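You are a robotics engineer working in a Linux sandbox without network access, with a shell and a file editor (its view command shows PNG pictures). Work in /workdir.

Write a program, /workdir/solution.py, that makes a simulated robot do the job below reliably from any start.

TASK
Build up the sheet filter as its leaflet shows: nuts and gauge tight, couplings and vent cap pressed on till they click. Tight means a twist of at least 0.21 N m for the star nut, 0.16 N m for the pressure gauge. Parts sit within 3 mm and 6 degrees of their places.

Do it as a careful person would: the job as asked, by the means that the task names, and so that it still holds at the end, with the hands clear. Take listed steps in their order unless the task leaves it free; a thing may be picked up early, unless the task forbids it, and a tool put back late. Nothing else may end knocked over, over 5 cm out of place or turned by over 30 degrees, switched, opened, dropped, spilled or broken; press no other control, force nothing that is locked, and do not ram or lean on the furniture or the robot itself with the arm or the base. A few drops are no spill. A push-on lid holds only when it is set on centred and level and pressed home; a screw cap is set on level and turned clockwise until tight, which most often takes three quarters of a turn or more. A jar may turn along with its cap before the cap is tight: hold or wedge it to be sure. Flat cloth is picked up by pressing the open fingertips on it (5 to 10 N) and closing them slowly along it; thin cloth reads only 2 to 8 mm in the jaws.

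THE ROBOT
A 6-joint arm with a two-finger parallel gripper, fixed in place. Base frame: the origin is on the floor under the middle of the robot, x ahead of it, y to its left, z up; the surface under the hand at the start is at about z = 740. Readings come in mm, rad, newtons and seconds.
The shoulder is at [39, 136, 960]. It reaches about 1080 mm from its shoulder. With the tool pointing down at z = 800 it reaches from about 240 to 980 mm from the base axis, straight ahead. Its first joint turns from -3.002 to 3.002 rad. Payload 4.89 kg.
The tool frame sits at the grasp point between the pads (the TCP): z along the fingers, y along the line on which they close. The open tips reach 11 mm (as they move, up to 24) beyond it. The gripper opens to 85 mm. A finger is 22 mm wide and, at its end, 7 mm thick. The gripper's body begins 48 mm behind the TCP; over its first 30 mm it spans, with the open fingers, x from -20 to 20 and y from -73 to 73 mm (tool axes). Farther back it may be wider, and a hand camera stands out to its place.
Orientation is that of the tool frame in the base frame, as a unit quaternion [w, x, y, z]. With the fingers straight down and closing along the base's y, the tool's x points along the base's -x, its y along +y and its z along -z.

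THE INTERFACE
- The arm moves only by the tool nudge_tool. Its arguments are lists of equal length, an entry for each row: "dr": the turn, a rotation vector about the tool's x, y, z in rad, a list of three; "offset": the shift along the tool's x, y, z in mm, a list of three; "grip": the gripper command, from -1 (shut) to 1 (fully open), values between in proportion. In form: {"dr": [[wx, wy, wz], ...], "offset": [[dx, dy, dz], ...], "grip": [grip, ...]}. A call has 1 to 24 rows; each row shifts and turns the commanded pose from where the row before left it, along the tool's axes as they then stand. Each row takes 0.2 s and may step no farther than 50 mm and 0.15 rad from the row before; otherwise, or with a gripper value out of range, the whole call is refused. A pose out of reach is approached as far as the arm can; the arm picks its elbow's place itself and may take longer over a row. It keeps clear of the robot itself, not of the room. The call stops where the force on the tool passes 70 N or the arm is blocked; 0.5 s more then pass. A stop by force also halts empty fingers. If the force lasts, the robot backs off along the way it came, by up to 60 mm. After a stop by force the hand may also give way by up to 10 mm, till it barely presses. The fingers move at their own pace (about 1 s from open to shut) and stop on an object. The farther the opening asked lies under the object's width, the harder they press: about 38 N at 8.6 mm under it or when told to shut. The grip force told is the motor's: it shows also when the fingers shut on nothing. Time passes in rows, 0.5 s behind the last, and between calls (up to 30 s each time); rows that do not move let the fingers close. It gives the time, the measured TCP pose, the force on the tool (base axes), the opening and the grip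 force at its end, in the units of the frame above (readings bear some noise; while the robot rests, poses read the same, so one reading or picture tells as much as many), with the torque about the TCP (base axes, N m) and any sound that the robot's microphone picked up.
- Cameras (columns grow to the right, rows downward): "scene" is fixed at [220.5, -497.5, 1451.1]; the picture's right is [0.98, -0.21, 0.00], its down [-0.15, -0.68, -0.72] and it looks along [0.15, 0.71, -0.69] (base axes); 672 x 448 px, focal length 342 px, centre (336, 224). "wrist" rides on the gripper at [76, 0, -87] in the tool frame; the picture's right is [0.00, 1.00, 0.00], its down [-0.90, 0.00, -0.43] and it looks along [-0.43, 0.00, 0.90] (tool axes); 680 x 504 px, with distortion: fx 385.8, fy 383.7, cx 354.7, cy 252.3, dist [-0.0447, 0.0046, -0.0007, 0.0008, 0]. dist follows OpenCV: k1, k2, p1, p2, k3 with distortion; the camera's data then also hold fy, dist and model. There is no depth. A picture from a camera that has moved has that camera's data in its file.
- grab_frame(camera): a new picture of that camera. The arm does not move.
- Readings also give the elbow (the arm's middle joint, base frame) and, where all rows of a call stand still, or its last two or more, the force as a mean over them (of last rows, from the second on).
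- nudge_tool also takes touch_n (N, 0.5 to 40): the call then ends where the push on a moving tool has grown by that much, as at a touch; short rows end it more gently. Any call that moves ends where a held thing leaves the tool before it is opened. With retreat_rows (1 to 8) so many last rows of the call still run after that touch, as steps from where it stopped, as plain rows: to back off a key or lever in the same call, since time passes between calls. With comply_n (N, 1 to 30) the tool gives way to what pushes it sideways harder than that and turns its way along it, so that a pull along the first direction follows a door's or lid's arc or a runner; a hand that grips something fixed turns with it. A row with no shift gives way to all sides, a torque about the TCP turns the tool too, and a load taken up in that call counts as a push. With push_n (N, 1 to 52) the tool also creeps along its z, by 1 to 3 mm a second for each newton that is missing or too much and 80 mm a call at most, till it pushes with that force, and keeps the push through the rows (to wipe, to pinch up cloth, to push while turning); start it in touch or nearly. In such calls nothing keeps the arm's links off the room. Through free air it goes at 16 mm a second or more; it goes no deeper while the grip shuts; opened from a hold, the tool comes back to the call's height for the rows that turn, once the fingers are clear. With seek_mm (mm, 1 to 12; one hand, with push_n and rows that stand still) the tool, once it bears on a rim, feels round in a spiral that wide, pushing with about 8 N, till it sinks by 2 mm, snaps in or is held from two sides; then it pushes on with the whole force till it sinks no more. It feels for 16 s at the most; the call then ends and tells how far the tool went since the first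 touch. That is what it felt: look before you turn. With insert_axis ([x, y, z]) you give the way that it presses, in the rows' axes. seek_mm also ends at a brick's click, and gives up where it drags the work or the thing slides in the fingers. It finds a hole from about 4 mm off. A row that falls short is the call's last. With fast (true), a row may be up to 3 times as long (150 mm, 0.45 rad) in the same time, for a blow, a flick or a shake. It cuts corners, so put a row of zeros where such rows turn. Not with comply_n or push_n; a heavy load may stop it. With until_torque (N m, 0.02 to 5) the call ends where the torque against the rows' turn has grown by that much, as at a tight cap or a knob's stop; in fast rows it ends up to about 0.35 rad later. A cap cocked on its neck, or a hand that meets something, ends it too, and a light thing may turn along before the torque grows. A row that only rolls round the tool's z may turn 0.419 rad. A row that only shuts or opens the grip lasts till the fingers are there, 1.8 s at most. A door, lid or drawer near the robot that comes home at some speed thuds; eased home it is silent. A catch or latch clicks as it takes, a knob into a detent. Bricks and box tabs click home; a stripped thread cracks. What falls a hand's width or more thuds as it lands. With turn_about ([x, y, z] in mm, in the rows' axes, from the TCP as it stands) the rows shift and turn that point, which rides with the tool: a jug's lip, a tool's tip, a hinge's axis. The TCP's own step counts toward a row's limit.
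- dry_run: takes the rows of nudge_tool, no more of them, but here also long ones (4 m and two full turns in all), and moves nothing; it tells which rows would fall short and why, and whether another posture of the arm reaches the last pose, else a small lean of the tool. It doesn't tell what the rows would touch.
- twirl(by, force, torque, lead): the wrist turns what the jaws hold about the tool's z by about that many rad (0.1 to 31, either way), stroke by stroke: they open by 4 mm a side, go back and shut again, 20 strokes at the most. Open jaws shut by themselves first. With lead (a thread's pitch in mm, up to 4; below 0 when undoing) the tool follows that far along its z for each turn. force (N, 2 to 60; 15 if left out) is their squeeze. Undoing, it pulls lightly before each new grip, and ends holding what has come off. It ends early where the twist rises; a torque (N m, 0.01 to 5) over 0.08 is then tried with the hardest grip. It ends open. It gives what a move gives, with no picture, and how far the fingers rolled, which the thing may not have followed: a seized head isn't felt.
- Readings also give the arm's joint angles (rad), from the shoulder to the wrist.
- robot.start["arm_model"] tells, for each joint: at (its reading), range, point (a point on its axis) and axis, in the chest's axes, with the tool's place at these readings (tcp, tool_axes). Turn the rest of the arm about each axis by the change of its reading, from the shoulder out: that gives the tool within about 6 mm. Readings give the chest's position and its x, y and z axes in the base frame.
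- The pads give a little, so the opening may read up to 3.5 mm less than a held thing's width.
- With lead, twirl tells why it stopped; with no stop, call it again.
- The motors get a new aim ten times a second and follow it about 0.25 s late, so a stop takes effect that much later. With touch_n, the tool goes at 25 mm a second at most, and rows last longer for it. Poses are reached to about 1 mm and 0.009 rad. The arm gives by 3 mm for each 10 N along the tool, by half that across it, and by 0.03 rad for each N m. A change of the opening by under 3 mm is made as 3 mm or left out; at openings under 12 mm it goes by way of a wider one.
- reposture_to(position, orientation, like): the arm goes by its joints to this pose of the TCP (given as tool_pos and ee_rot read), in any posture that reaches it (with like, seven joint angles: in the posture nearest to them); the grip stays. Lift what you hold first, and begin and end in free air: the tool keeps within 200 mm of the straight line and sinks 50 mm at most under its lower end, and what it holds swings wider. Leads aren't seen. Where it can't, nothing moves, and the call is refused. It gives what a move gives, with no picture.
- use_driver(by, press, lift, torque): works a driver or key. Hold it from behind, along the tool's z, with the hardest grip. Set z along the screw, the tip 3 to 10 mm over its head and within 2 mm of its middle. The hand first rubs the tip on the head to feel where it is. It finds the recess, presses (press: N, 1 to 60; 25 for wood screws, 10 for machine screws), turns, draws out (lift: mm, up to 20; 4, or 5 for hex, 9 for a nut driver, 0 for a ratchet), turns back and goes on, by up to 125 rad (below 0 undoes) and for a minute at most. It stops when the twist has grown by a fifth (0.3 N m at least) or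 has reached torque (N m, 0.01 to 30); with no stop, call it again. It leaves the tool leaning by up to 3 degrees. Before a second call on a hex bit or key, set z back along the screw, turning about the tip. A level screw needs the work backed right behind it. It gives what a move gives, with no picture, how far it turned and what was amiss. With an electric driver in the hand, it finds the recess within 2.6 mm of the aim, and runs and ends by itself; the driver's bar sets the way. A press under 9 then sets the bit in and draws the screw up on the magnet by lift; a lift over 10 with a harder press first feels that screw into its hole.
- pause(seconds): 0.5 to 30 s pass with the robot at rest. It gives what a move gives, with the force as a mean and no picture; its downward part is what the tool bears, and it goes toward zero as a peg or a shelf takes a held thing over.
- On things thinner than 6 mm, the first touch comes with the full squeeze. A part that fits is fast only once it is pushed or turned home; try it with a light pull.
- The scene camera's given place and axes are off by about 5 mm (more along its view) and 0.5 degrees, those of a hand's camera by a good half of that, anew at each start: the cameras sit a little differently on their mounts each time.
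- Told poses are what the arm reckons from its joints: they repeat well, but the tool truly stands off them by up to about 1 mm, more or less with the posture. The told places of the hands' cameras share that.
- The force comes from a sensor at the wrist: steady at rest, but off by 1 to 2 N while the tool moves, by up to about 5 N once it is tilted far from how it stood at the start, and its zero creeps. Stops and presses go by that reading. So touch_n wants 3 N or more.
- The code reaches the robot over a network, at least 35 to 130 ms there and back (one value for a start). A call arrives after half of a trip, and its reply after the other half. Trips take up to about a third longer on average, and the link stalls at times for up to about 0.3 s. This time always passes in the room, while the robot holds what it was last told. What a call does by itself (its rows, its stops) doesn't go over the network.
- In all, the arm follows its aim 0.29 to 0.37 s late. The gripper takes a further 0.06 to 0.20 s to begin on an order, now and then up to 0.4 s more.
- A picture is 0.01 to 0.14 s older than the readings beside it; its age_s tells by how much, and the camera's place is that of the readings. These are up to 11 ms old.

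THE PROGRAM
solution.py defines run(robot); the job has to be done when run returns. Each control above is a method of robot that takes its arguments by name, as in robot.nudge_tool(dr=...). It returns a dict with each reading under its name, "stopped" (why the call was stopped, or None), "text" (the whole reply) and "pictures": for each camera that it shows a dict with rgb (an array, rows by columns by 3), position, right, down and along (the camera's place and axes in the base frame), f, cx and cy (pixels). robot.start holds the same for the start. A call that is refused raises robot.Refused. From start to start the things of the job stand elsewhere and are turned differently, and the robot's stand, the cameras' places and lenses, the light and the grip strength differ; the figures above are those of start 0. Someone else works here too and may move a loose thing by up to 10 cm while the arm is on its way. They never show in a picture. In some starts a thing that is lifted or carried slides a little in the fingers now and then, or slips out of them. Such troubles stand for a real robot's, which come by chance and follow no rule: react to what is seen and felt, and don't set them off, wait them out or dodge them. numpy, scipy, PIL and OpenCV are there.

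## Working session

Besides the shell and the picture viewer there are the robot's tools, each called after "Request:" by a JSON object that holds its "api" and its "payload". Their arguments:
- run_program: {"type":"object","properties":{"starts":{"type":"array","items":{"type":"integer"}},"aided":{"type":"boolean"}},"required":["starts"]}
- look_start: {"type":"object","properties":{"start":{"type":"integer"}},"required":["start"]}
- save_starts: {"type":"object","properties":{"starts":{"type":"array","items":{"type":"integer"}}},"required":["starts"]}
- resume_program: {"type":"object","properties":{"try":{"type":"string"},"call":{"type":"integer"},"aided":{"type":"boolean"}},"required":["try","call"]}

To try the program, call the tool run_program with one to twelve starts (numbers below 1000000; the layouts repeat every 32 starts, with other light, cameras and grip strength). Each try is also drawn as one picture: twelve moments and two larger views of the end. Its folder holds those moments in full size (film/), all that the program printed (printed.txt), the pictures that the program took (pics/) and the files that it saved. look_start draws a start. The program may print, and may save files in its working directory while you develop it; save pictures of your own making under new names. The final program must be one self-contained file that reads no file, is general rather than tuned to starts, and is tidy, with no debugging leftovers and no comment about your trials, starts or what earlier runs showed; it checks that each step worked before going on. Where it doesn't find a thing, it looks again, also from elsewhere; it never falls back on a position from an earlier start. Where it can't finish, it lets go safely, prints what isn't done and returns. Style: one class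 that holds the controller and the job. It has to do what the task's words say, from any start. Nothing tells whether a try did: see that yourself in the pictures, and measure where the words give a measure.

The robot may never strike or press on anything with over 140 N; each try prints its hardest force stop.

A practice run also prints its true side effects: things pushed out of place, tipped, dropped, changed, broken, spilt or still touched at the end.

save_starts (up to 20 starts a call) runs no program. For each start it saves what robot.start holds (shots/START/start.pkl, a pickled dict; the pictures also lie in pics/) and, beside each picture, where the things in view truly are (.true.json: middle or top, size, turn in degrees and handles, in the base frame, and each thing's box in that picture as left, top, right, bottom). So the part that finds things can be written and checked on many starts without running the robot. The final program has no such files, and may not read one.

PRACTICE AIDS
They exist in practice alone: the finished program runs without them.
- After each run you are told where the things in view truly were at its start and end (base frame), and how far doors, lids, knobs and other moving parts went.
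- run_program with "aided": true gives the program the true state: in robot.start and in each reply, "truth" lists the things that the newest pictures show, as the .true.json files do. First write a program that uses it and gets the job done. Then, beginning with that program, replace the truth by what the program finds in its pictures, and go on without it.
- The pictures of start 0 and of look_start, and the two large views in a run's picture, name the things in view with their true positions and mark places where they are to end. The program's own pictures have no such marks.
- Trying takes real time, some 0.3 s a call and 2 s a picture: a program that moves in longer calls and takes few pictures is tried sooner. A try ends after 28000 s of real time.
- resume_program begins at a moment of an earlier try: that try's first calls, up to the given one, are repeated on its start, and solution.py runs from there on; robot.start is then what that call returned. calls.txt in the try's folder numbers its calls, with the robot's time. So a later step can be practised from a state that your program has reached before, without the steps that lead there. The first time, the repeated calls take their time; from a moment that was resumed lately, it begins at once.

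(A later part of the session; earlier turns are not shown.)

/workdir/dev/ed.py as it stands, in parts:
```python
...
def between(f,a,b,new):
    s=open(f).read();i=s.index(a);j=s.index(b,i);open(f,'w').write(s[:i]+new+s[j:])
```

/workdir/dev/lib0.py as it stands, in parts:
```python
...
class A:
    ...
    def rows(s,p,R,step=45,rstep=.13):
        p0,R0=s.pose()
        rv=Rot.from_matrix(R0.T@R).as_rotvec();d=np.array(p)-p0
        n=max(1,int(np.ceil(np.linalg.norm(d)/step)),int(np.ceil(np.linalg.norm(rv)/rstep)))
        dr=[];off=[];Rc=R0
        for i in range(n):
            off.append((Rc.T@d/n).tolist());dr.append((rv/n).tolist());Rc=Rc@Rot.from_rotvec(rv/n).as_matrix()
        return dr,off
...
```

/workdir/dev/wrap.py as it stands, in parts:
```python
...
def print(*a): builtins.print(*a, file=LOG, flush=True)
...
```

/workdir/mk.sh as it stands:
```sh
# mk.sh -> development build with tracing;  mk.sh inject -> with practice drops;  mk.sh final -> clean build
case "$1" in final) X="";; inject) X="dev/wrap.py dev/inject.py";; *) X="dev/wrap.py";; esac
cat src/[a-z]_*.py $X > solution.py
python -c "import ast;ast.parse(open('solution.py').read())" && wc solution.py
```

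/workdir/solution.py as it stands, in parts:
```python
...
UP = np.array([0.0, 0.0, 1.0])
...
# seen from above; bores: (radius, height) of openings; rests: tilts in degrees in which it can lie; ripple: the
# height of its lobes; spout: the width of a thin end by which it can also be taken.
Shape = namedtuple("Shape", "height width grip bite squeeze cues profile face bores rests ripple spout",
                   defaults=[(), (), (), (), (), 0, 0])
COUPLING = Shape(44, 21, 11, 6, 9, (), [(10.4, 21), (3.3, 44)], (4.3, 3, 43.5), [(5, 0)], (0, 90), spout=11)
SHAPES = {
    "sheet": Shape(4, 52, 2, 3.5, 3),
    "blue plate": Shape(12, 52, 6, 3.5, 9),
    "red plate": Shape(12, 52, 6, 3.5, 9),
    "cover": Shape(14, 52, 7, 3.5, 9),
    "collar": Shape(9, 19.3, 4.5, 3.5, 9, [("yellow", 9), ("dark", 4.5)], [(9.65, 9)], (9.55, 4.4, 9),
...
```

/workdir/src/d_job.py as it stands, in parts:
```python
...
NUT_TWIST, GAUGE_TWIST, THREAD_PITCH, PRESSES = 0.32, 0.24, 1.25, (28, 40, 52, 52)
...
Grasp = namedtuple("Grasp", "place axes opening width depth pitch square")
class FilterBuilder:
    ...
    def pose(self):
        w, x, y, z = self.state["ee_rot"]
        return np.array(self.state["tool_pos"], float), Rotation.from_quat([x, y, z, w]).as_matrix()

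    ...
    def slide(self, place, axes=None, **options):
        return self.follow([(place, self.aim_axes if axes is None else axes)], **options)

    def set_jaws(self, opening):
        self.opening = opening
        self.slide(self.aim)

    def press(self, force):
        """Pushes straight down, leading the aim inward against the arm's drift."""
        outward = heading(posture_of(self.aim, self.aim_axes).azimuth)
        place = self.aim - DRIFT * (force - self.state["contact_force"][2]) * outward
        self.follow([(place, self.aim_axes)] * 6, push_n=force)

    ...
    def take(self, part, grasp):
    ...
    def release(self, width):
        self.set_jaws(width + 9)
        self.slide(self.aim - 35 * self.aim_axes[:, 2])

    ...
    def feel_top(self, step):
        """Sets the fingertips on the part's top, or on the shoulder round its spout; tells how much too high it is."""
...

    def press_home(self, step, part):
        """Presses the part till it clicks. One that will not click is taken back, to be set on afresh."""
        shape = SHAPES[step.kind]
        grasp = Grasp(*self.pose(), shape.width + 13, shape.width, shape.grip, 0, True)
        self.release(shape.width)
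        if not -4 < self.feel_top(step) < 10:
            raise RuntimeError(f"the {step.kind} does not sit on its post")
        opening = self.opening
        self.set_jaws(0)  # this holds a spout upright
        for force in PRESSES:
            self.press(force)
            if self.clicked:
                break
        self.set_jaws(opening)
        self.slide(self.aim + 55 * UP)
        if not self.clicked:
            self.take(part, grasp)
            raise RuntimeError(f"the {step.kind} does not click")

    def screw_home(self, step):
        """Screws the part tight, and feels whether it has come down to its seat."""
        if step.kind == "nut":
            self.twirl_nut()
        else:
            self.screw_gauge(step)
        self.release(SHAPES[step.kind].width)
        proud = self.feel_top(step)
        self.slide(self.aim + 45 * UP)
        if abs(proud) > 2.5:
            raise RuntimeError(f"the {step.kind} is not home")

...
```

```bash
cd /workdir; for s in 81 7 46 73 103 65; do echo == $s; sed -n '/calibrate/,$p' runs/042_start$s/log.txt | grep -E "TRUTH|snap|^[a-z]" | grep -v "TRUTH 3 \|released" | sed -E 's/^ +#[0-9]+ nudge_tool.*heard: snap/      SNAP/' | cut -c1-150; done
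```

```text
== 81
      SNAP
   TRUTH 20 [ 0.9 -0.8 23. ] tilt 1 tool [ 0.5  0.7 30.6] F [-2.3, -0.4, 16.2]
   TRUTH felt [ 0.9 -0.8 23. ] tilt 1 tool [ 0.1  0.1 45.8] F [0.3, 0.1, 0.8]
   TRUTH 28 [ 0.9 -0.8 22. ] tilt 1 tool [ 0.  -0.2 45.9] F [-4.2, -1.8, 28.2]
   TRUTH end [ 0.9 -0.8 22. ] tilt 1 tool [-1.4 -0.  87.9] F [-0.1, -0.3, -0.5]
   TRUTH 20 [ 0.8 -1.7 28. ] tilt 2 tool [-0.7 -1.1 35.6] F [-2.6, -1.3, 19.9]
   TRUTH felt [ 0.8 -0.7 28. ] tilt 1 tool [-0.  -0.6 50.4] F [0.0, 0.6, 0.6]
   TRUTH 28 [ 0.8 -0.7 27. ] tilt 1 tool [-0.1 -0.8 50.7] F [-4.6, -1.8, 28.9]
      SNAP
   TRUTH 40 [ 0.8 -0.7 22. ] tilt 1 tool [-0.2 -0.5 46.1] F [-3.1, -3.4, 39.8]
   TRUTH end [ 0.8 -0.7 22. ] tilt 1 tool [-1.8 -1.4 82.9] F [-0.3, 0.1, -0.2]
== 7
   TRUTH 20 [-0.6 -1.4 26. ] tilt 1 tool [-1.8 -1.  34.3] F [-0.9, -0.2, 18.4]
   TRUTH felt [-0.6 -1.4 26. ] tilt 1 tool [ 0.1 -0.4 49.3] F [0.0, -0.7, 1.0]
      SNAP
   TRUTH 28 [-0.6 -1.4 22. ] tilt 1 tool [-0.  -0.6 46.2] F [-0.6, -3.2, 26.5]
   TRUTH end [-0.6 -1.4 22. ] tilt 1 tool [-1.4  0.2 87.8] F [-0.2, -0.2, 0.1]
   TRUTH 20 [-1.9 -1.4 28. ] tilt 3 tool [-1.6 -1.2 35.3] F [-5.0, 1.3, 19.9]
   TRUTH felt [-1.9 -1.4 28. ] tilt 2 tool [ 0.3 -0.7 50.8] F [-0.2, -0.6, 1.3]
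   TRUTH 28 [-1.9 -1.4 27. ] tilt 2 tool [ 0.2 -0.6 50.8] F [-2.1, -1.5, 28.2]
      SNAP
   TRUTH 40 [-0.9 -1.4 22. ] tilt 1 tool [ 0.5 -0.6 46.1] F [-3.4, -1.0, 40.5]
   TRUTH end [-0.9 -1.4 22. ] tilt 1 tool [-0.7 -0.  81.6] F [0.1, 0.2, 0.7]
== 46
blue coupling: the jaws did not close on the blue coupling
   TRUTH 20 [-1.  -0.8 28. ] tilt 2 tool [-1.  -0.5 35.5] F [-3.5, -0.4, 20.3]
   TRUTH felt [-1.  -0.8 28. ] tilt 2 tool [-0.2 -0.  51.3] F [-1.4, 0.4, 0.2]
   TRUTH 28 [-1.  -0.8 27. ] tilt 2 tool [-0.3 -0.  51.6] F [-5.5, -1.6, 29.2]
      SNAP
   TRUTH 40 [-1.  -0.8 22. ] tilt 1 tool [-0.3  0.1 46.9] F [-4.6, 0.7, 39.5]
   TRUTH end [-1.  -0.8 22. ] tilt 1 tool [-2.1 -0.1 82.8] F [-1.3, 0.2, -0.5]
   TRUTH 20 [-1.  -0.5 26. ] tilt 2 tool [-1.1 -0.4 34.8] F [-3.7, 0.3, 20.0]
   TRUTH felt [-1.  -0.5 26. ] tilt 1 tool [ 0.3  0.1 50.5] F [-1.1, 0.3, -0.1]
      SNAP
   TRUTH 28 [-1.  -0.5 22. ] tilt 1 tool [ 0.   0.6 46.8] F [-3.2, 1.4, 25.1]
   TRUTH end [-1.  -0.5 22. ] tilt 1 tool [-1.2 -0.8 89.5] F [-1.0, 0.9, -1.1]
== 73
   TRUTH 20 [-0.9  0.3 28. ] tilt 1 tool [-2.1 -1.  35.1] F [-0.5, -0.5, 19.7]
   TRUTH felt [-0.9  0.3 28. ] tilt 2 tool [ 0.   0.3 50.6] F [0.4, 0.9, 1.4]
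   TRUTH 28 [ 0.1  0.3 27. ] tilt 0 tool [-0.4  0.4 51.1] F [-2.7, 1.2, 28.4]
      SNAP
   TRUTH 40 [ 0.1  0.3 22. ] tilt 0 tool [-0.5  0.4 46.1] F [-2.4, 0.8, 39.8]
   TRUTH end [ 0.1  0.3 22. ] tilt 0 tool [-2.1 -0.6 84.3] F [0.6, -0.5, -0.3]
   TRUTH 20 [-0.   0.4 28. ] tilt 1 tool [-0.9  0.8 35.6] F [-1.5, -3.2, 19.5]
   TRUTH felt [-1.   1.4 28. ] tilt 2 tool [-0.3  0.1 51.1] F [0.6, 0.2, 0.6]
   TRUTH 28 [-0.   0.4 26. ] tilt 0 tool [-0.8 -0.1 50.1] F [-1.3, -0.1, 26.7]
      SNAP
   TRUTH 40 [-0.   0.4 22. ] tilt 0 tool [-0.9 -0.2 46.2] F [-3.9, -0.8, 34.8]
   TRUTH end [-0.   0.4 22. ] tilt 0 tool [-2.  -1.  86.1] F [1.1, -0.2, 0.3]
== 103
   TRUTH 20 [-0.6  0.3 23. ] tilt 2 tool [-0.9 -0.3 31.3] F [-3.9, -1.4, 16.0]
   TRUTH felt [-0.6  0.3 23. ] tilt 2 tool [ 0.  -0.4 45.9] F [0.2, -0.8, 1.2]
   TRUTH 28 [ 0.4  0.3 22. ] tilt 1 tool [ 0.1 -0.1 45.8] F [-1.4, -1.1, 26.8]
   TRUTH 40 [ 0.4  0.3 22. ] tilt 0 tool [ 0.5 -0.2 45.4] F [-2.3, -1.2, 38.8]
   TRUTH 52 [ 0.4  0.3 22. ] tilt 0 tool [ 0.5 -0.1 45.4] F [-5.3, -0.8, 51.1]
   TRUTH 52 [ 0.4  0.3 22. ] tilt 0 tool [ 0.5 -0.2 45.4] F [-3.3, 0.9, 52.7]
blue coupling: the blue coupling does not click
   TRUTH 20 [ 0.4  0.3 25. ] tilt 1 tool [-0.1 -0.3 32.3] F [-3.8, -1.8, 19.7]
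   TRUTH felt [ 0.4  0.3 24. ] tilt 1 tool [ 0.1 -0.5 47.3] F [-0.4, -0.4, 0.5]
      SNAP
   TRUTH 28 [ 0.4  0.3 22. ] tilt 0 tool [ 0.3 -0.3 45.8] F [-2.9, 0.5, 28.0]
   TRUTH end [ 0.4  0.3 22. ] tilt 0 tool [-1.2 -0.  86.9] F [-0.9, 0.0, -0.2]
red coupling: the jaws did not close on the red coupling
      SNAP
   TRUTH 20 [ 0.6  0.3 22. ] tilt 1 tool [-1.3 -0.  29.5] F [-0.9, 0.1, 17.9]
   TRUTH felt [ 0.6  0.3 22. ] tilt 0 tool [ 0.2 -0.  44.9] F [-0.1, -1.0, 0.6]
   TRUTH 28 [ 0.6  0.3 22. ] tilt 0 tool [ 0.1 -0.3 45.6] F [-1.3, -0.5, 29.3]
   TRUTH end [ 0.6  0.3 22. ] tilt 0 tool [-1.2  0.5 86.1] F [-0.2, -1.4, -0.3]
== 65
   TRUTH 20 [-0.4 -0.2 28. ] tilt 1 tool [ 1.4  1.4 35.6] F [-1.5, -1.6, 20.7]
   TRUTH felt [-0.4 -0.2 28. ] tilt 1 tool [ 0.2 -0.1 51.7] F [0.5, -0.3, 0.9]
   TRUTH 28 [-0.4 -0.2 24. ] tilt 1 tool [ 0.1  0.1 49.5] F [-0.9, -1.8, 23.0]
      SNAP
   TRUTH 40 [-0.4 -0.2 22. ] tilt 0 tool [-0.1 -0.3 47.4] F [-1.4, -3.5, 39.5]
   TRUTH end [-0.4 -0.2 22. ] tilt 0 tool [-1.5 -0.4 82.6] F [0.2, 0.1, -0.3]
   TRUTH 20 [-0.7 -1.2 26. ] tilt 1 tool [ 0.3 -0.2 34.6] F [-3.3, -0.7, 20.6]
   TRUTH felt [-0.7 -1.2 26. ] tilt 1 tool [ 1.2  0.6 50.5] F [0.0, 0.1, 0.6]
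      SNAP
   TRUTH 28 [-0.7 -1.2 22. ] tilt 1 tool [ 0.5  0.3 47.2] F [-0.5, -2.3, 26.0]
   TRUTH end [-0.7 -1.2 22. ] tilt 1 tool [-0.8 -0.4 89.8] F [-0.1, -0.2, -0.5]
```

```bash
cd /workdir; sed -n '/measure_hold/,/does not click/p' runs/042_start103/log.txt | head -34 | cut -c1-200; python - <<'E'
import re,glob
for f in sorted(glob.glob('runs/03*/log.txt')):
    L=open(f).read().split('\n')
    for i,l in enumerate(L):
        m=re.match(r'  feel_top\((vent cap)\).*-> ([-\d.]+)',l)
        if m:
            s=[]
            for k in L[i+1:i+6]:
                n=re.search(r"push_n': (\d+)\} p=\[\s*([-\d.]+)\s+([-\d.]+)\s+([-\d.]+)\s*\] F=\[\s*([-\d.]+)\s+([-\d.]+)\s+([-\d.]+)\s*\]",k)
                if not n: break
                s.append(f"{n[1]}:{float(n[4])-740-122-24.89:.1f} F{n[7]}"+('*' if 'snap' in k else ''))
            print(f[5:17],m[2],' | '.join(s))
E
grep -B3 -A8 "did not close" runs/042_start46/log.txt runs/042_start103/log.txt | cut -c1-260 | grep -v "^--" | head -40
```

```text
  measure_hold() #86-87 pic29-30 t=220 cpu=0.1 ->  <blue coupling [-0.5  0.2 29.9] z[   0    0 -100] yaw-5 sinf>
      #89 nudge_tool {'touch_n': 6} p=[778.4   9.4 805.9] F=[ 0.7 -0.7 -4.6] w=20.5 gf=36.8 stopped in row 6: the force on the tool changed by as much as was aske 
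      #90 nudge_tool {'push_n': 9, 'seek_mm': 4} p=[777.5   9.1 804.4] F=[-1.8 -0.7 -0.3] w=20.5 gf=37.0 stopped in row 3: it sank and bears again, or is held from two sides;  
      #91 nudge_tool {'push_n': 20} p=[777.7   9.4 801.3] F=[-3.9 -1.4 16. ] w=20.5 gf=37.9  
   TRUTH 20 [-0.6  0.3 23. ] tilt 2 tool [-0.9 -0.3 31.3] F [-3.9, -1.4, 16.0]
      #93 nudge_tool {'push_n': 3} p=[777.8   9.4 801.1] F=[-1.4 -0.8  3. ] w=20.5 gf=37.7  
   TRUTH 3 [-0.6  0.3 23. ] tilt 2 tool [-0.8 -0.3 31.1] F [-1.4, -0.8, 3.0]
  put_on(blue coupling) #84-94 pic29-32 t=235 cpu=0.3 -> <blue coupling [778.9   9.8 771.2] z[ -2  -1 100] yaw-176 sinf> 
   TRUTH released [-0.6  0.3 23. ] tilt 2 tool [-1.9 -1.1 64.6] F [-0.7, -0.9, -0.1]
      #100 nudge_tool {'touch_n': 4} p=[778.6   9.3 815.9] F=[ 0.2 -0.8  1.2] w=13.5 gf=0.4 stopped in row 6: the force on the tool changed by as much as was aske 
  feel_top(blue coupling) #97-100 pic33-33 t=242 cpu=0.1 -> -0.16 
   TRUTH felt [-0.6  0.3 23. ] tilt 2 tool [ 0.  -0.4 45.9] F [0.2, -0.8, 1.2]
      #103 nudge_tool {'push_n': 28} p=[778.7   9.6 815.8] F=[-1.4 -1.1 26.8] w=10.9 gf=37.5  
   TRUTH 28 [ 0.4  0.3 22. ] tilt 1 tool [ 0.1 -0.1 45.8] F [-1.4, -1.1, 26.8]
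      #105 nudge_tool {'push_n': 40} p=[779.1   9.5 815.4] F=[-2.3 -1.2 38.8] w=10.9 gf=37.6  
   TRUTH 40 [ 0.4  0.3 22. ] tilt 0 tool [ 0.5 -0.2 45.4] F [-2.3, -1.2, 38.8]
      #107 nudge_tool {'push_n': 52} p=[779.1   9.6 815.4] F=[-5.3 -0.8 51.1] w=10.9 gf=37.3  
   TRUTH 52 [ 0.4  0.3 22. ] tilt 0 tool [ 0.5 -0.1 45.4] F [-5.3, -0.8, 51.1]
      #109 nudge_tool {'push_n': 52} p=[779.1   9.5 815.4] F=[-3.3  0.9 52.7] w=10.9 gf=37.5  
   TRUTH 52 [ 0.4  0.3 22. ] tilt 0 tool [ 0.5 -0.2 45.4] F [-3.3, 0.9, 52.7]
      #116 nudge_tool {'touch_n': 6} p=[777.9   9.2 800.7] F=[-0.5 -0.7  0.1] w=34.3 gf=0.0  
  take(<blue coupling [778.9   9.8 771.2] z[ -2  -1 100] yaw-176 sinf> <G [777.8   9.4 801.1] z[   2    1 -100] o34 d11.0 p0 sq1>) #112-117 pic38-38 t=264 cpu=0.1 ->  w=20.8
  press_home(blue coupling <blue coupling [778.9   9.8 771.2] z[ -2  -1 100] yaw-176 sinf>) #94-117 RAISED the blue coupling does not click
  measure_hold() #132-133 pic40-41 t=294 cpu=0.1 ->  <blue coupling [-0.1  0.2 29.4] z[   0    0 -100] yaw-4 sinf>
      #135 nudge_tool {'touch_n': 6} p=[779.2   9.6 805.1] F=[ 0.  -0.8 -5.4] w=20.8 gf=36.9 stopped in row 5: the force on the tool changed by as much as was aske 
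      #136 nudge_tool {'push_n': 9, 'seek_mm': 4} p=[778.7   9.  803.9] F=[-0.5 -0.9  0.6] w=20.8 gf=37.2 stopped in row 3: it sank and bears again, or is held from two sides;  
      #137 nudge_tool {'push_n': 20} p=[778.5   9.4 802.3] F=[-3.8 -1.8 19.7] w=20.8 gf=36.8  
   TRUTH 20 [ 0.4  0.3 25. ] tilt 1 tool [-0.1 -0.3 32.3] F [-3.8, -1.8, 19.7]
      #139 nudge_tool {'push_n': 3} p=[778.6   9.3 802.2] F=[-0.3 -0.6  2.9] w=20.8 gf=37.2  
   TRUTH 3 [ 0.4  0.3 24. ] tilt 1 tool [ 0.  -0.4 32.2] F [-0.3, -0.6, 2.9]
  put_on(blue coupling) #131-140 pic40-43 t=309 cpu=0.3 -> <blue coupling [779.2   9.8 772.8] z[ -2  -1 100] yaw-176 sinf> 
   TRUTH released [ 0.4  0.3 24. ] tilt 1 tool [-0.8 -1.2 65.9] F [-0.4, -0.7, -0.2]
      #146 nudge_tool {'touch_n': 4} p=[778.7   9.2 817.3] F=[-0.4 -0.4  0.5] w=13.9 gf=0.2 stopped in row 6: the force on the tool changed by as much as was aske 
  feel_top(blue coupling) #143-146 pic44-44 t=317 cpu=0.1 -> 1.24 
030_start10/ 0.01 28:-1.5 F27.3*
030_start25/ 0.51 28:-1.3 F28.*
030_start9/l 0.01 28:-2.0 F28.*
033_start46/ -0.39 28:-0.8 F28.4
033_start48/ 0.11 28:-1.5 F26.8*
033_start51/ 0.11 28:-1.6 F26.4*
033_start53/ -0.19 28:-1.8 F28.1*
033_start55/ -0.29 28:-2.0 F28.3*
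033_start56/ 0.01 28:-1.7 F27.8*
033_start59/ 0.21 28:-1.0 F28.1*
033_start60/ 0.01 28:-1.5 F27.7*
033_start63/ -0.19 28:-1.7 F28.1*
037_start61/ 0.11 28:-1.6 F28.1*
037_start65/ 1.11 28:-0.4 F27.6*
037_start67/ -0.29 28:-1.8 F27.7*
037_start68/ 0.51 28:-0.7 F27.*
037_start73/ 0.01 28:-1.6 F27.6*
037_start74/ 0.91 28:-0.7 F28.7*
037_start76/ -0.19 28:-1.7 F26.6*
037_start77/ 0.31 28:-1.4 F28.1*
037_start93/ 0.91 28:-0.9 F28.5*
runs/042_start46/log.txt-  inspect(<blue coupling [474.8 745.2 750.3] z[ 98 -17   0] yaw80 s0.47> 120 M [0. 0. 1.]) #48-52 pic23-25 t=119 cpu=1.3 -> <blue coupling [474.  746.  750.3] z[ 98 -17   0] yaw80 s0.47> 
runs/042_start46/log.txt-      #56 nudge_tool {'touch_n': 6} p=[498.5 738.4 770.3] F=[0.3 1.5 0.5] w=34.4 gf=0.2  
runs/042_start46/log.txt-      #57 nudge_tool {'touch_n': 3.5} p=[498.8 738.3 769.3] F=[-0.3  2.1  1. ] w=34.4 gf=0.0 stopped in row 2: the force on the tool changed by as much as was aske 
runs/042_start46/log.txt:  take(<blue coupling [474.  746.  750.3] z[ 98 -17   0] yaw80 s0.47> <G [499.  738.9 770.5] z[-54  24 -81] o34 d4.3 p55 sq0>) #52-59 RAISED the jaws did not close on the blue coupling w=12.6 gf=0.1 F=[-0.3, 1.8, 0.5]
runs/042_start46/log.txt:blue coupling: the jaws did not close on the blue coupling
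runs/042_start46/log.txt-  recover() #59-61 pic25-25 t=140 cpu=0.0 ->  
runs/042_start46/log.txt-  inspect(<blue coupling [474.  746.  750.3] z[ 98 -17   0] yaw80 s0.47> 120 M [0. 0. 1.]) #61-67 pic25-27 t=151 cpu=1.3 -> <blue coupling [546.4 751.3 750.3] z[100   0   0] yaw90 s0.47> 
runs/042_start46/log.txt-  inspect(<blue coupling [546.4 751.3 750.3] z[100   0   0] yaw90 s0.47> 120 M [0. 0. 1.]) #67-71 pic27-29 t=157 cpu=1.1 -> <blue coupling [547.2 751.3 750.3] z[100   0   0] yaw90 s0.47> 
runs/042_start46/log.txt-      #74 nudge_tool {'touch_n': 6} p=[552.2 751.4 767.8] F=[-1.7  0.1 -1. ] w=33.7 gf=0.0  
runs/042_start46/log.txt-  take(<blue coupling [547.2 751.3 750.3] z[100   0   0] yaw90 s0.47> <G [551.7 751.3 768. ] z[ 34   0 -94] o34 d7.2 p-110 sq0>) #71-75 pic29-29 t=168 cpu=0.1 ->  w=20.7
runs/042_start46/log.txt-      #77 nudge_tool {'touch_n': 3.5} p=[373.6 615.8 767.5] F=[-2.4 -0.1  0.6] w=20.7 gf=57.7 stopped in row 8: the force on the tool changed by as much as was aske 
runs/042_start46/log.txt-  set_down([374.  616.1 768. ] M) #75-80 pic29-29 t=177 cpu=0.1 ->  
runs/042_start46/log.txt-  inspect(<blue coupling [368.9 615.7 751. ] z[100   0   0] yaw90 sinf> 120 M [0. 0. 1.]) #80-85 pic29-31 t=184 cpu=1.1 -> <blue coupling [368.7 615.8 750.3] z[100   0   0] yaw90 sinf> 
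runs/042_start103/log.txt-  inspect(<red coupling [ 725.6 -426.5  750.3] z[-87  50   0] yaw-120 s0.44> 120 M [0. 0. 1.]) #153-157 pic47-49 t=332 cpu=1.3 -> <red coupling [ 725.6 -426.1  750.3] z[-87  50   0] yaw-120 s0.44> 
runs/042_start103/log.txt-      #160 nudge_tool {'touch_n': 6} p=[ 701.9 -414.8  770.6] F=[-0.1 -1.  -0.2] w=34.0 gf=0.0  
runs/042_start103/log.txt-      #161 nudge_tool {'touch_n': 3.5} p=[ 702.3 -415.5  768.2] F=[ 0.5 -1.   0.3] w=34.0 gf=0.1 stopped in row 3: the force on the tool changed by as much as was aske 
runs/042_start103/log.txt:  take(<red coupling [ 725.6 -426.1  750.3] z[-87  50   0] yaw-120 s0.44> <G [ 701.9 -415.5  770.5] z[ 57 -16 -81] o34 d4.3 p55 sq0>) #157-163 RAISED the jaws did not close on the red coupling w=11.9 gf=0.1 F=[0.0, -1.0, -0.6]
runs/042_start103/log.txt:red coupling: the jaws did not close on the red coupling
runs/042_start103/log.txt-  recover() #163-165 pic49-49 t=350 cpu=0.0 ->  
runs/042_start103/log.txt-  inspect(<red coupling [ 725.6 -426.1  750.3] z[-87  50   0] yaw-120 s0.44> 120 M [0. 0. 1.]) #165-170 pic49-51 t=357 cpu=1.2 ->  
runs/042_start103/log.txt-  inspect(<red coupling [ 725.6 -426.1  750.3] z[-87  50   0] yaw-120 s0.44> 250 M [0. 0. 1.]) #170-174 pic51-53 t=363 cpu=1.2 -> <red coupling [ 641.2 -388.   750.3] z[-87  50   0] yaw-120 s0.44> 
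runs/042_start103/log.txt-  inspect(<red coupling [ 641.2 -388.   750.3] z[-87  50   0] yaw-120 s0.44> 120 M [0. 0. 1.]) #174-178 pic53-55 t=370 cpu=1.3 -> <red coupling [ 640.  -387.6  750.3] z[-87  50   0] yaw-120 s0.44> 
runs/042_start103/log.txt-      #181 nudge_tool {'touch_n': 6} p=[ 633.2 -384.   768.6] F=[-0.6 -0.5  0.2] w=33.7 gf=0.1  
runs/042_start103/log.txt-  take(<red coupling [ 640.  -387.6  750.3] z[-87  50   0] yaw-120 s0.44> <G [ 633.4 -383.8  768.9] z[-15   9 -98] o34 d6.6 p100 sq0>) #178-182 pic55-55 t=390 cpu=0.1 ->  w=20.8
runs/042_start103/log.txt-      #184 nudge_tool {'touch_n': 3.5} p=[ 631.1 -366.8  768.7] F=[-0.2 -0.9  1.1] w=20.8 gf=31.7 stopped in row 8: the force on the tool changed by as much as was aske 
runs/042_start103/log.txt-  set_down([ 630.8 -366.9  768.9] M) #182-187 pic55-55 t=399 cpu=0.1 ->  
```

```bash
cd /workdir; python - <<'E'
import re,glob,collections
import numpy as np
st=collections.defaultdict(lambda:[0,0]); rows=[]
for f in sorted(glob.glob('runs/0[234]*/log.txt')):
    if int(f[5:8])<26: continue
    for l in open(f):
        m=re.match(r'  take\(<([a-z ]+) \[([^\]]*)\] z\[([^\]]*)\].*<G \[([^\]]*)\] z\[([^\]]*)\] o(\d+) d([\d.]+) p(-?\d+) sq(\d)>\)(.*)',l)
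        if not m: continue
        kind=m[1].split()[-1]; pz=np.array(m[3].split(),float)/100; gz=np.array(m[5].split(),float)/100; d=float(m[7]); bad='RAISED' in m[10]
        if kind in('sheet','plate','cover'): continue
        lying=abs(pz[2])<0.3
        key=(kind,'lying' if lying else 'up' if pz[2]>.9 else 'other','d<4.5' if d<4.5 else 'd<6' if d<6 else 'd>=6')
        st[key][0]+=1; st[key][1]+=bad
        if kind=='coupling' and lying and (d<6 or bad):
            y=np.cross(pz,gz); y/=np.linalg.norm(y)
            rows.append(f"{f[5:18]} d{d} p{m[8]} ytilt{np.degrees(np.arcsin(abs(y[2]))):.0f} o{m[6]} {m[10][-70:] if bad else 'ok'}")
for k in sorted(st): print(k,st[k])
print('\n'.join(rows))
E
```

```text
('cap', 'lying', 'd<4.5') [2, 1]
('cap', 'lying', 'd<6') [4, 0]
('cap', 'other', 'd>=6') [5, 0]
('cap', 'up', 'd<6') [1, 0]
('cap', 'up', 'd>=6') [34, 0]
('collar', 'lying', 'd<4.5') [6, 0]
('collar', 'lying', 'd<6') [1, 0]
('collar', 'up', 'd<4.5') [4, 0]
('collar', 'up', 'd<6') [8, 0]
('collar', 'up', 'd>=6') [97, 3]
('coupling', 'lying', 'd<4.5') [13, 3]
('coupling', 'lying', 'd<6') [11, 0]
('coupling', 'lying', 'd>=6') [77, 1]
('coupling', 'up', 'd>=6') [81, 0]
('gauge', 'lying', 'd>=6') [2, 0]
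('gauge', 'other', 'd>=6') [10, 3]
('gauge', 'up', 'd>=6') [42, 4]
('nut', 'lying', 'd<6') [6, 6]
('nut', 'lying', 'd>=6') [11, 3]
('nut', 'other', 'd<4.5') [1, 1]
('nut', 'other', 'd<6') [1, 0]
('nut', 'other', 'd>=6') [8, 1]
('nut', 'up', 'd<4.5') [2, 0]
('nut', 'up', 'd>=6') [95, 0]
029_start11/l d5.2 p-50 ytilt0 o34 ok
029_start11/l d3.7 p-45 ytilt10 o13 t get where it was sent: out of reach w=13.1 gf=0.0 F=[-0.7, 0.9, 1.5]
029_start11/l d5.6 p-50 ytilt0 o34 ok
029_start7/lo d5.8 p55 ytilt0 o34 ok
030_start25/l d5.8 p-55 ytilt0 o34 ok
030_start9/lo d5.8 p-55 ytilt0 o34 ok
033_start46/l d4.3 p55 ytilt10 o34 ok
033_start53/l d3.1 p-35 ytilt0 o34 ok
037_start61/l d3.6 p55 ytilt10 o20 ok
037_start65/l d5.8 p-55 ytilt0 o34 ok
037_start67/l d5.8 p-55 ytilt0 o34 ok
037_start68/l d5.8 p-55 ytilt0 o34 ok
037_start68/l d5.8 p-55 ytilt0 o34 ok
037_start77/l d5.8 p-55 ytilt0 o34 ok
037_start93/l d3.6 p55 ytilt10 o20 ok
040_start46/l d4.3 p55 ytilt10 o34 ok
040_start7/lo d4.3 p55 ytilt10 o34 ok
041_start46/l d4.3 p55 ytilt10 o34 ok
041_start7/lo d4.3 p55 ytilt10 o34 ok
041_start73/l d6.7 p55 ytilt0 o34 aws did not close on the blue coupling w=12.0 gf=0.0 F=[2.2, 1.1, 0.4]
041_start73/l d2.9 p50 ytilt0 o27 ok
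042_start103/ d4.3 p55 ytilt10 o34 ws did not close on the red coupling w=11.9 gf=0.1 F=[0.0, -1.0, -0.6]
042_start46/l d4.3 p55 ytilt10 o34 ws did not close on the blue coupling w=12.6 gf=0.1 F=[-0.3, 1.8, 0.5]
042_start7/lo d4.3 p55 ytilt10 o34 ok
042_start81/l d5.8 p55 ytilt0 o34 ok
```

```bash
cd /workdir; grep -H -E "take\(<(nut|gauge).*RAISED" runs/02[6-9]*/log.txt runs/03*/log.txt | sed -E 's/runs.//; s/.log.txt//' | cut -c1-250
```

```text
028_start29:  take(<gauge [ 158.8 -718.7  740. ] z[  0   0 100] yaw30 s0.77> <G [ 158.8 -718.7  780.6] z[   0    0 -100] o48 p0 sq1>) #317-321 RAISED the jaws did not close on the gauge
029_start14:  take(<gauge [643.6 617.  745.9] z[-28 -76  59] yaw-66 sinf> <G [635.7 595.3 777.5] z[   2    7 -100] o48 d8.9 p-50 sq0>) #909-913 RAISED the jaws did not close on the gauge w=26.8 gf=0.1 F=[0.1, 1.4, 0.2]
029_start30:  take(<nut [760.8 144.  760. ] z[   0    0 -100] yaw170 sinf> <G [767.1 151.6 767. ] z[-37 -44 -82] o42 d6.3 p145 sq0>) #911-915 RAISED the jaws did not close on the nut w=19.2 gf=0.1 F=[-1.0, 1.6, 2.9]
030_start1:  take(<nut [638.1 383.  755.9] z[ 77 -64   0] yaw50 sinf> <G [662.6 362.5 770.1] z[-44  37 -82] o42 d5.9 p-55 sq0>) #953-957 RAISED the jaws did not close on the nut w=19.4 gf=0.0 F=[1.1, 0.5, -1.9]
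030_start1:  take(<nut [638.9 384.2 755.9] z[ 77 -64   0] yaw50 sinf> <G [660.3 366.3 770.1] z[-44  37 -82] o42 d8.1 p55 sq0>) #964-969 RAISED the jaws did not close on the nut w=19.8 gf=1.0 F=[4.6, 0.3, 1.7]
030_start1:  take(<nut [692.  427.8 747.9] z[-51  61  60] yaw174 sinf> <G [692.3 427.5 774.4] z[-13  16 -98] o42 d3.9 p65 sq0>) #1006-1013 RAISED the jaws did not close on the nut w=19.8 gf=0.4 F=[0.6, 0.0, 1.1]
030_start1:  take(<nut [687.2 443.  755.9] z[ 64 -77   0] yaw40 sinf> <G [707.3 419.  772.4] z[-49  59 -64] o42 d5.1 p40 sq0>) #1030-1035 RAISED the jaws did not close on the nut w=19.8 gf=0.0 F=[1.9, 0.4, -2.5]
030_start10:  take(<gauge [942.4 118.6 740. ] z[  0   0 100] yaw30 s0.39> <G [942.4 118.6 780.6] z[   0    0 -100] o48 d11.0 p0 sq1>) #777-781 RAISED the fingers met something on their way to the gauge w=48.4 gf=0.1 F=[-0.2, -0.3, 0.6]
030_start10:  take(<gauge [942.6 119.2 740. ] z[  0   0 100] yaw30 s0.40> <G [942.6 119.2 780.6] z[   0    0 -100] o48 d11.0 p0 sq1>) #884-888 RAISED the fingers met something on their way to the gauge w=48.4 gf=0.0 F=[-0.5, 0.1, 0.2]
030_start10:  take(<gauge [870.7 141.1 740. ] z[  0   0 100] yaw30 sinf> <G [870.7 141.1 780.6] z[   0    0 -100] o48 d11.0 p0 sq1>) #1048-1053 RAISED the fingers met something on their way to the gauge w=48.4 gf=0.0 F=[-0.5, -0.4, 0.5]
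030_start10:  take(<gauge [863.  162.3 745.9] z[  0 -81  59] yaw-46 sinf> <G [863. 136. 777.] z[  0  24 -97] o48 d9.7 p40 sq0>) #1060-1064 RAISED the jaws did not close on the gauge w=45.6 gf=67.0 F=[-1.0, -0.1, 1.4]
030_start13:  take(<nut [560.5 313.8 755.9] z[ 64 -77   0] yaw40 sinf> <G [579.2 291.5 774. ] z[-41  49 -77] o42 d4.6 p-50 sq0>) #619-623 RAISED the jaws did not close on the nut w=19.9 gf=2.5 F=[-1.4, -4.3, 5.1]
030_start13:  take(<nut [565.4 311.6 755.9] z[ 64 -77   0] yaw40 sinf> <G [586.  287.1 770.1] z[-37  44 -82] o42 d5.9 p-55 sq0>) #630-634 RAISED the jaws did not close on the nut w=19.5 gf=0.3 F=[1.1, 0.2, 1.2]
030_start18:  take(<nut [603.3 206.2 755.9] z[ 64 -77   0] yaw40 sinf> <G [621.3 184.8 771.7] z[-37  44 -82] o42 d6.8 p55 sq0>) #671-676 RAISED the jaws did not close on the nut w=19.5 gf=0.1 F=[-0.9, 1.3, -2.9]
030_start18:  take(<nut [602.5 205.4 755.9] z[ 64 -77   0] yaw40 sinf> <G [620.5 184.  771.7] z[-37  44 -82] o42 d6.8 p55 sq0>) #684-689 RAISED the jaws did not close on the nut w=19.5 gf=0.2 F=[0.6, -0.2, -1.1]
030_start18:  take(<nut [601.7 204.6 755.9] z[ 64 -77   0] yaw40 sinf> <G [622.2 180.2 770.1] z[-37  44 -82] o42 d5.9 p-55 sq0>) #711-715 RAISED the jaws did not close on the nut w=19.2 gf=0.1 F=[-0.1, 0.7, -3.3]
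030_start25:  take(<gauge [433.2 267.9 745.9] z[-28 -76  59] yaw-66 sinf> <G [426.7 249.9 777.5] z[   2    7 -100] o48 d7.3 p50 sq0>) #912-916 RAISED the jaws did not close on the gauge w=30.0 gf=31.2 F=[-0.7, -0.2, 2.7]
030_start4:  take(<nut [744.4 276.5 755.9] z[ 77 -64   0] yaw50 sinf> <G [769.7 255.2 769.2] z[-49  41 -77] o42 d5.7 p-50 sq0>) #1080-1084 RAISED the jaws did not close on the nut w=19.6 gf=0.2 F=[-2.2, -1.4, -0.3]
037_start93:  take(<gauge [ 159.4 -718.5  740. ] z[  0   0 100] yaw30 s0.58> <G [ 159.4 -718.5  780.6] z[   0    0 -100] o48 d11.0 p0 sq1>) #355-359 RAISED the jaws did not close on the gauge w=26.4 gf=0.0 F=[-0.9, 0.6, 1.1]
```

```bash
cd /workdir; cat > dev/t.py <<'E'
from dev.ed import *
between(J, '    def press_home(self, step, part):', '    def screw_home(self, step):', '''    def press_home(self, step, part):
        """Presses the part till it clicks. One that stays short of its seat is taken back, to be set on afresh."""
        shape = SHAPES[step.kind]
        grasp = Grasp(*self.pose(), shape.width + 13, shape.width, shape.grip, 0, True)
        self.release(shape.width)
        proud = self.feel_top(step)
        if not -4 < proud < 10:
            raise RuntimeError(f"the {step.kind} does not sit on its post")
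        opening, seated = self.opening, self.aim[2] - proud
        self.set_jaws(0)  # this holds a spout upright
        for force in PRESSES:
            self.press(force)
            if self.clicked:
                break
        home = self.clicked or self.aim[2] < seated + shape.catch
        self.set_jaws(opening)
        self.slide(self.aim + 55 * UP)
        if not home:
            self.take(part, grasp)
            raise RuntimeError(f"the {step.kind} does not click")

''')
sub(A, '''# height of its lobes; spout: the width of a thin end by which it can also be taken.
Shape = namedtuple("Shape", "height width grip bite squeeze cues profile face bores rests ripple spout",
                   defaults=[(), (), (), (), (), 0, 0])
COUPLING = Shape(44, 21, 11, 6, 9, (), [(10.4, 21), (3.3, 44)], (4.3, 3, 43.5), [(5, 0)], (0, 90), spout=11)
''', '''# height of its lobes; spout: the width of a thin end by which it can also be taken; catch: how near to its seat it
# comes only once it has clicked.
Shape = namedtuple("Shape", "height width grip bite squeeze cues profile face bores rests ripple spout catch",
                   defaults=[(), (), (), (), (), 0, 0, 0])
COUPLING = Shape(44, 21, 11, 6, 9, (), [(10.4, 21), (3.3, 44)], (4.3, 3, 43.5), [(5, 0)], (0, 90), spout=11, catch=2)
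''')
E
python -m dev.t; sed -n '/    def put_on/,/    def twirl_nut/p' src/d_job.py; sed -n '/    def press_home/,/    def is_laid/p' src/d_job.py; sh mk.sh final; awk 'length>120' solution.py; python -m pyflakes solution.py 2>/dev/null | head
```

```text
    def put_on(self, step):
        """Leads the held part down over its post till it bears, and lets go of it there."""
        shape, goal, axes = SHAPES[step.kind], self.goal(step), self.mounting_axes(step)

        def tool_at(height):
            return goal.place + (height - step.seat) * UP - axes @ self.held.place

        self.travel(tool_at(step.post + 16), axes)
        self.measure_hold()
        if not shape.profile:
            axes = axes @ np.diag([1, -1, -1]) @ self.held.axes.T
        self.slide(tool_at(step.post + 7), axes, step=4)
        self.clicked = False
        for aside in WIGGLES[:1] if shape.profile else WIGGLES:
            aside = 0.9 * goal.axes[:, :2] @ aside
            if aside.any():
                self.follow([(self.aim + 2.5 * UP, axes), (tool_at(self.foot_height() + 2.5) + aside, axes)])
            self.slide(tool_at(step.seat - 4) + aside, step=5, touch_n=6)
            if self.foot_height() < step.seat + 6:
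                break
        if shape.profile:
            self.follow([(self.aim, axes)] * 3, push_n=9, seek_mm=4)
        if self.foot_height() > (step.seat + 6 if step.finish == "lay" else step.post - 2.5):
            raise RuntimeError(f"the {step.kind} did not go over its post")
        if shape.spout:  # perched on its port, it would lean over once it is let go
            self.press(20)
            self.press(3)
        return self.let_go()

    def feel_top(self, step):
        """Sets the fingertips on the part's top, or on the shoulder round its spout; tells how much too high it is."""
        shape = SHAPES[step.kind]
        opening, height = (shape.spout + 3, shape.profile[0][1]) if shape.spout else (0, shape.height)
        top = self.goal(step).place + (height + tip_reach(opening)) * UP
        self.travel(top + 18 * UP, self.mounting_axes(step))
        self.set_jaws(opening)
        self.slide(top - 5 * UP, step=4, touch_n=4)
        return self.pose()[0][2] - top[2]

    def twirl_nut(self):
    def press_home(self, step, part):
        """Presses the part till it clicks. One that stays short of its seat is taken back, to be set on afresh."""
        shape = SHAPES[step.kind]
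        grasp = Grasp(*self.pose(), shape.width + 13, shape.width, shape.grip, 0, True)
        self.release(shape.width)
        proud = self.feel_top(step)
        if not -4 < proud < 10:
            raise RuntimeError(f"the {step.kind} does not sit on its post")
        opening, seated = self.opening, self.aim[2] - proud
        self.set_jaws(0)  # this holds a spout upright
        for force in PRESSES:
            self.press(force)
            if self.clicked:
                break
        home = self.clicked or self.aim[2] < seated + shape.catch
        self.set_jaws(opening)
        self.slide(self.aim + 55 * UP)
        if not home:
            self.take(part, grasp)
            raise RuntimeError(f"the {step.kind} does not click")

    def screw_home(self, step):
        """Screws the part tight, and feels whether it has come down to its seat."""
        if step.kind == "nut":
            self.twirl_nut()
        else:
            self.screw_gauge(step)
        self.release(SHAPES[step.kind].width)
        proud = self.feel_top(step)
        self.slide(self.aim + 45 * UP)
        if abs(proud) > 2.5:
            raise RuntimeError(f"the {step.kind} is not home")

    def fit(self, step):
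        self.fetch(step.kind)
        part = self.put_on(step)
        if step.finish == "press":
            self.press_home(step, part)
        elif step.finish == "screw":
            self.screw_home(step)
        else:
            self.release(SHAPES[step.kind].width)

    def is_laid(self, step):
 1458 10153 79187 solution.py
```

```bash
cd /workdir; rm -rf src_bak_043; cp -r src src_bak_043; cp solution.py old/solution_043.py
```

```text
(no output)
```

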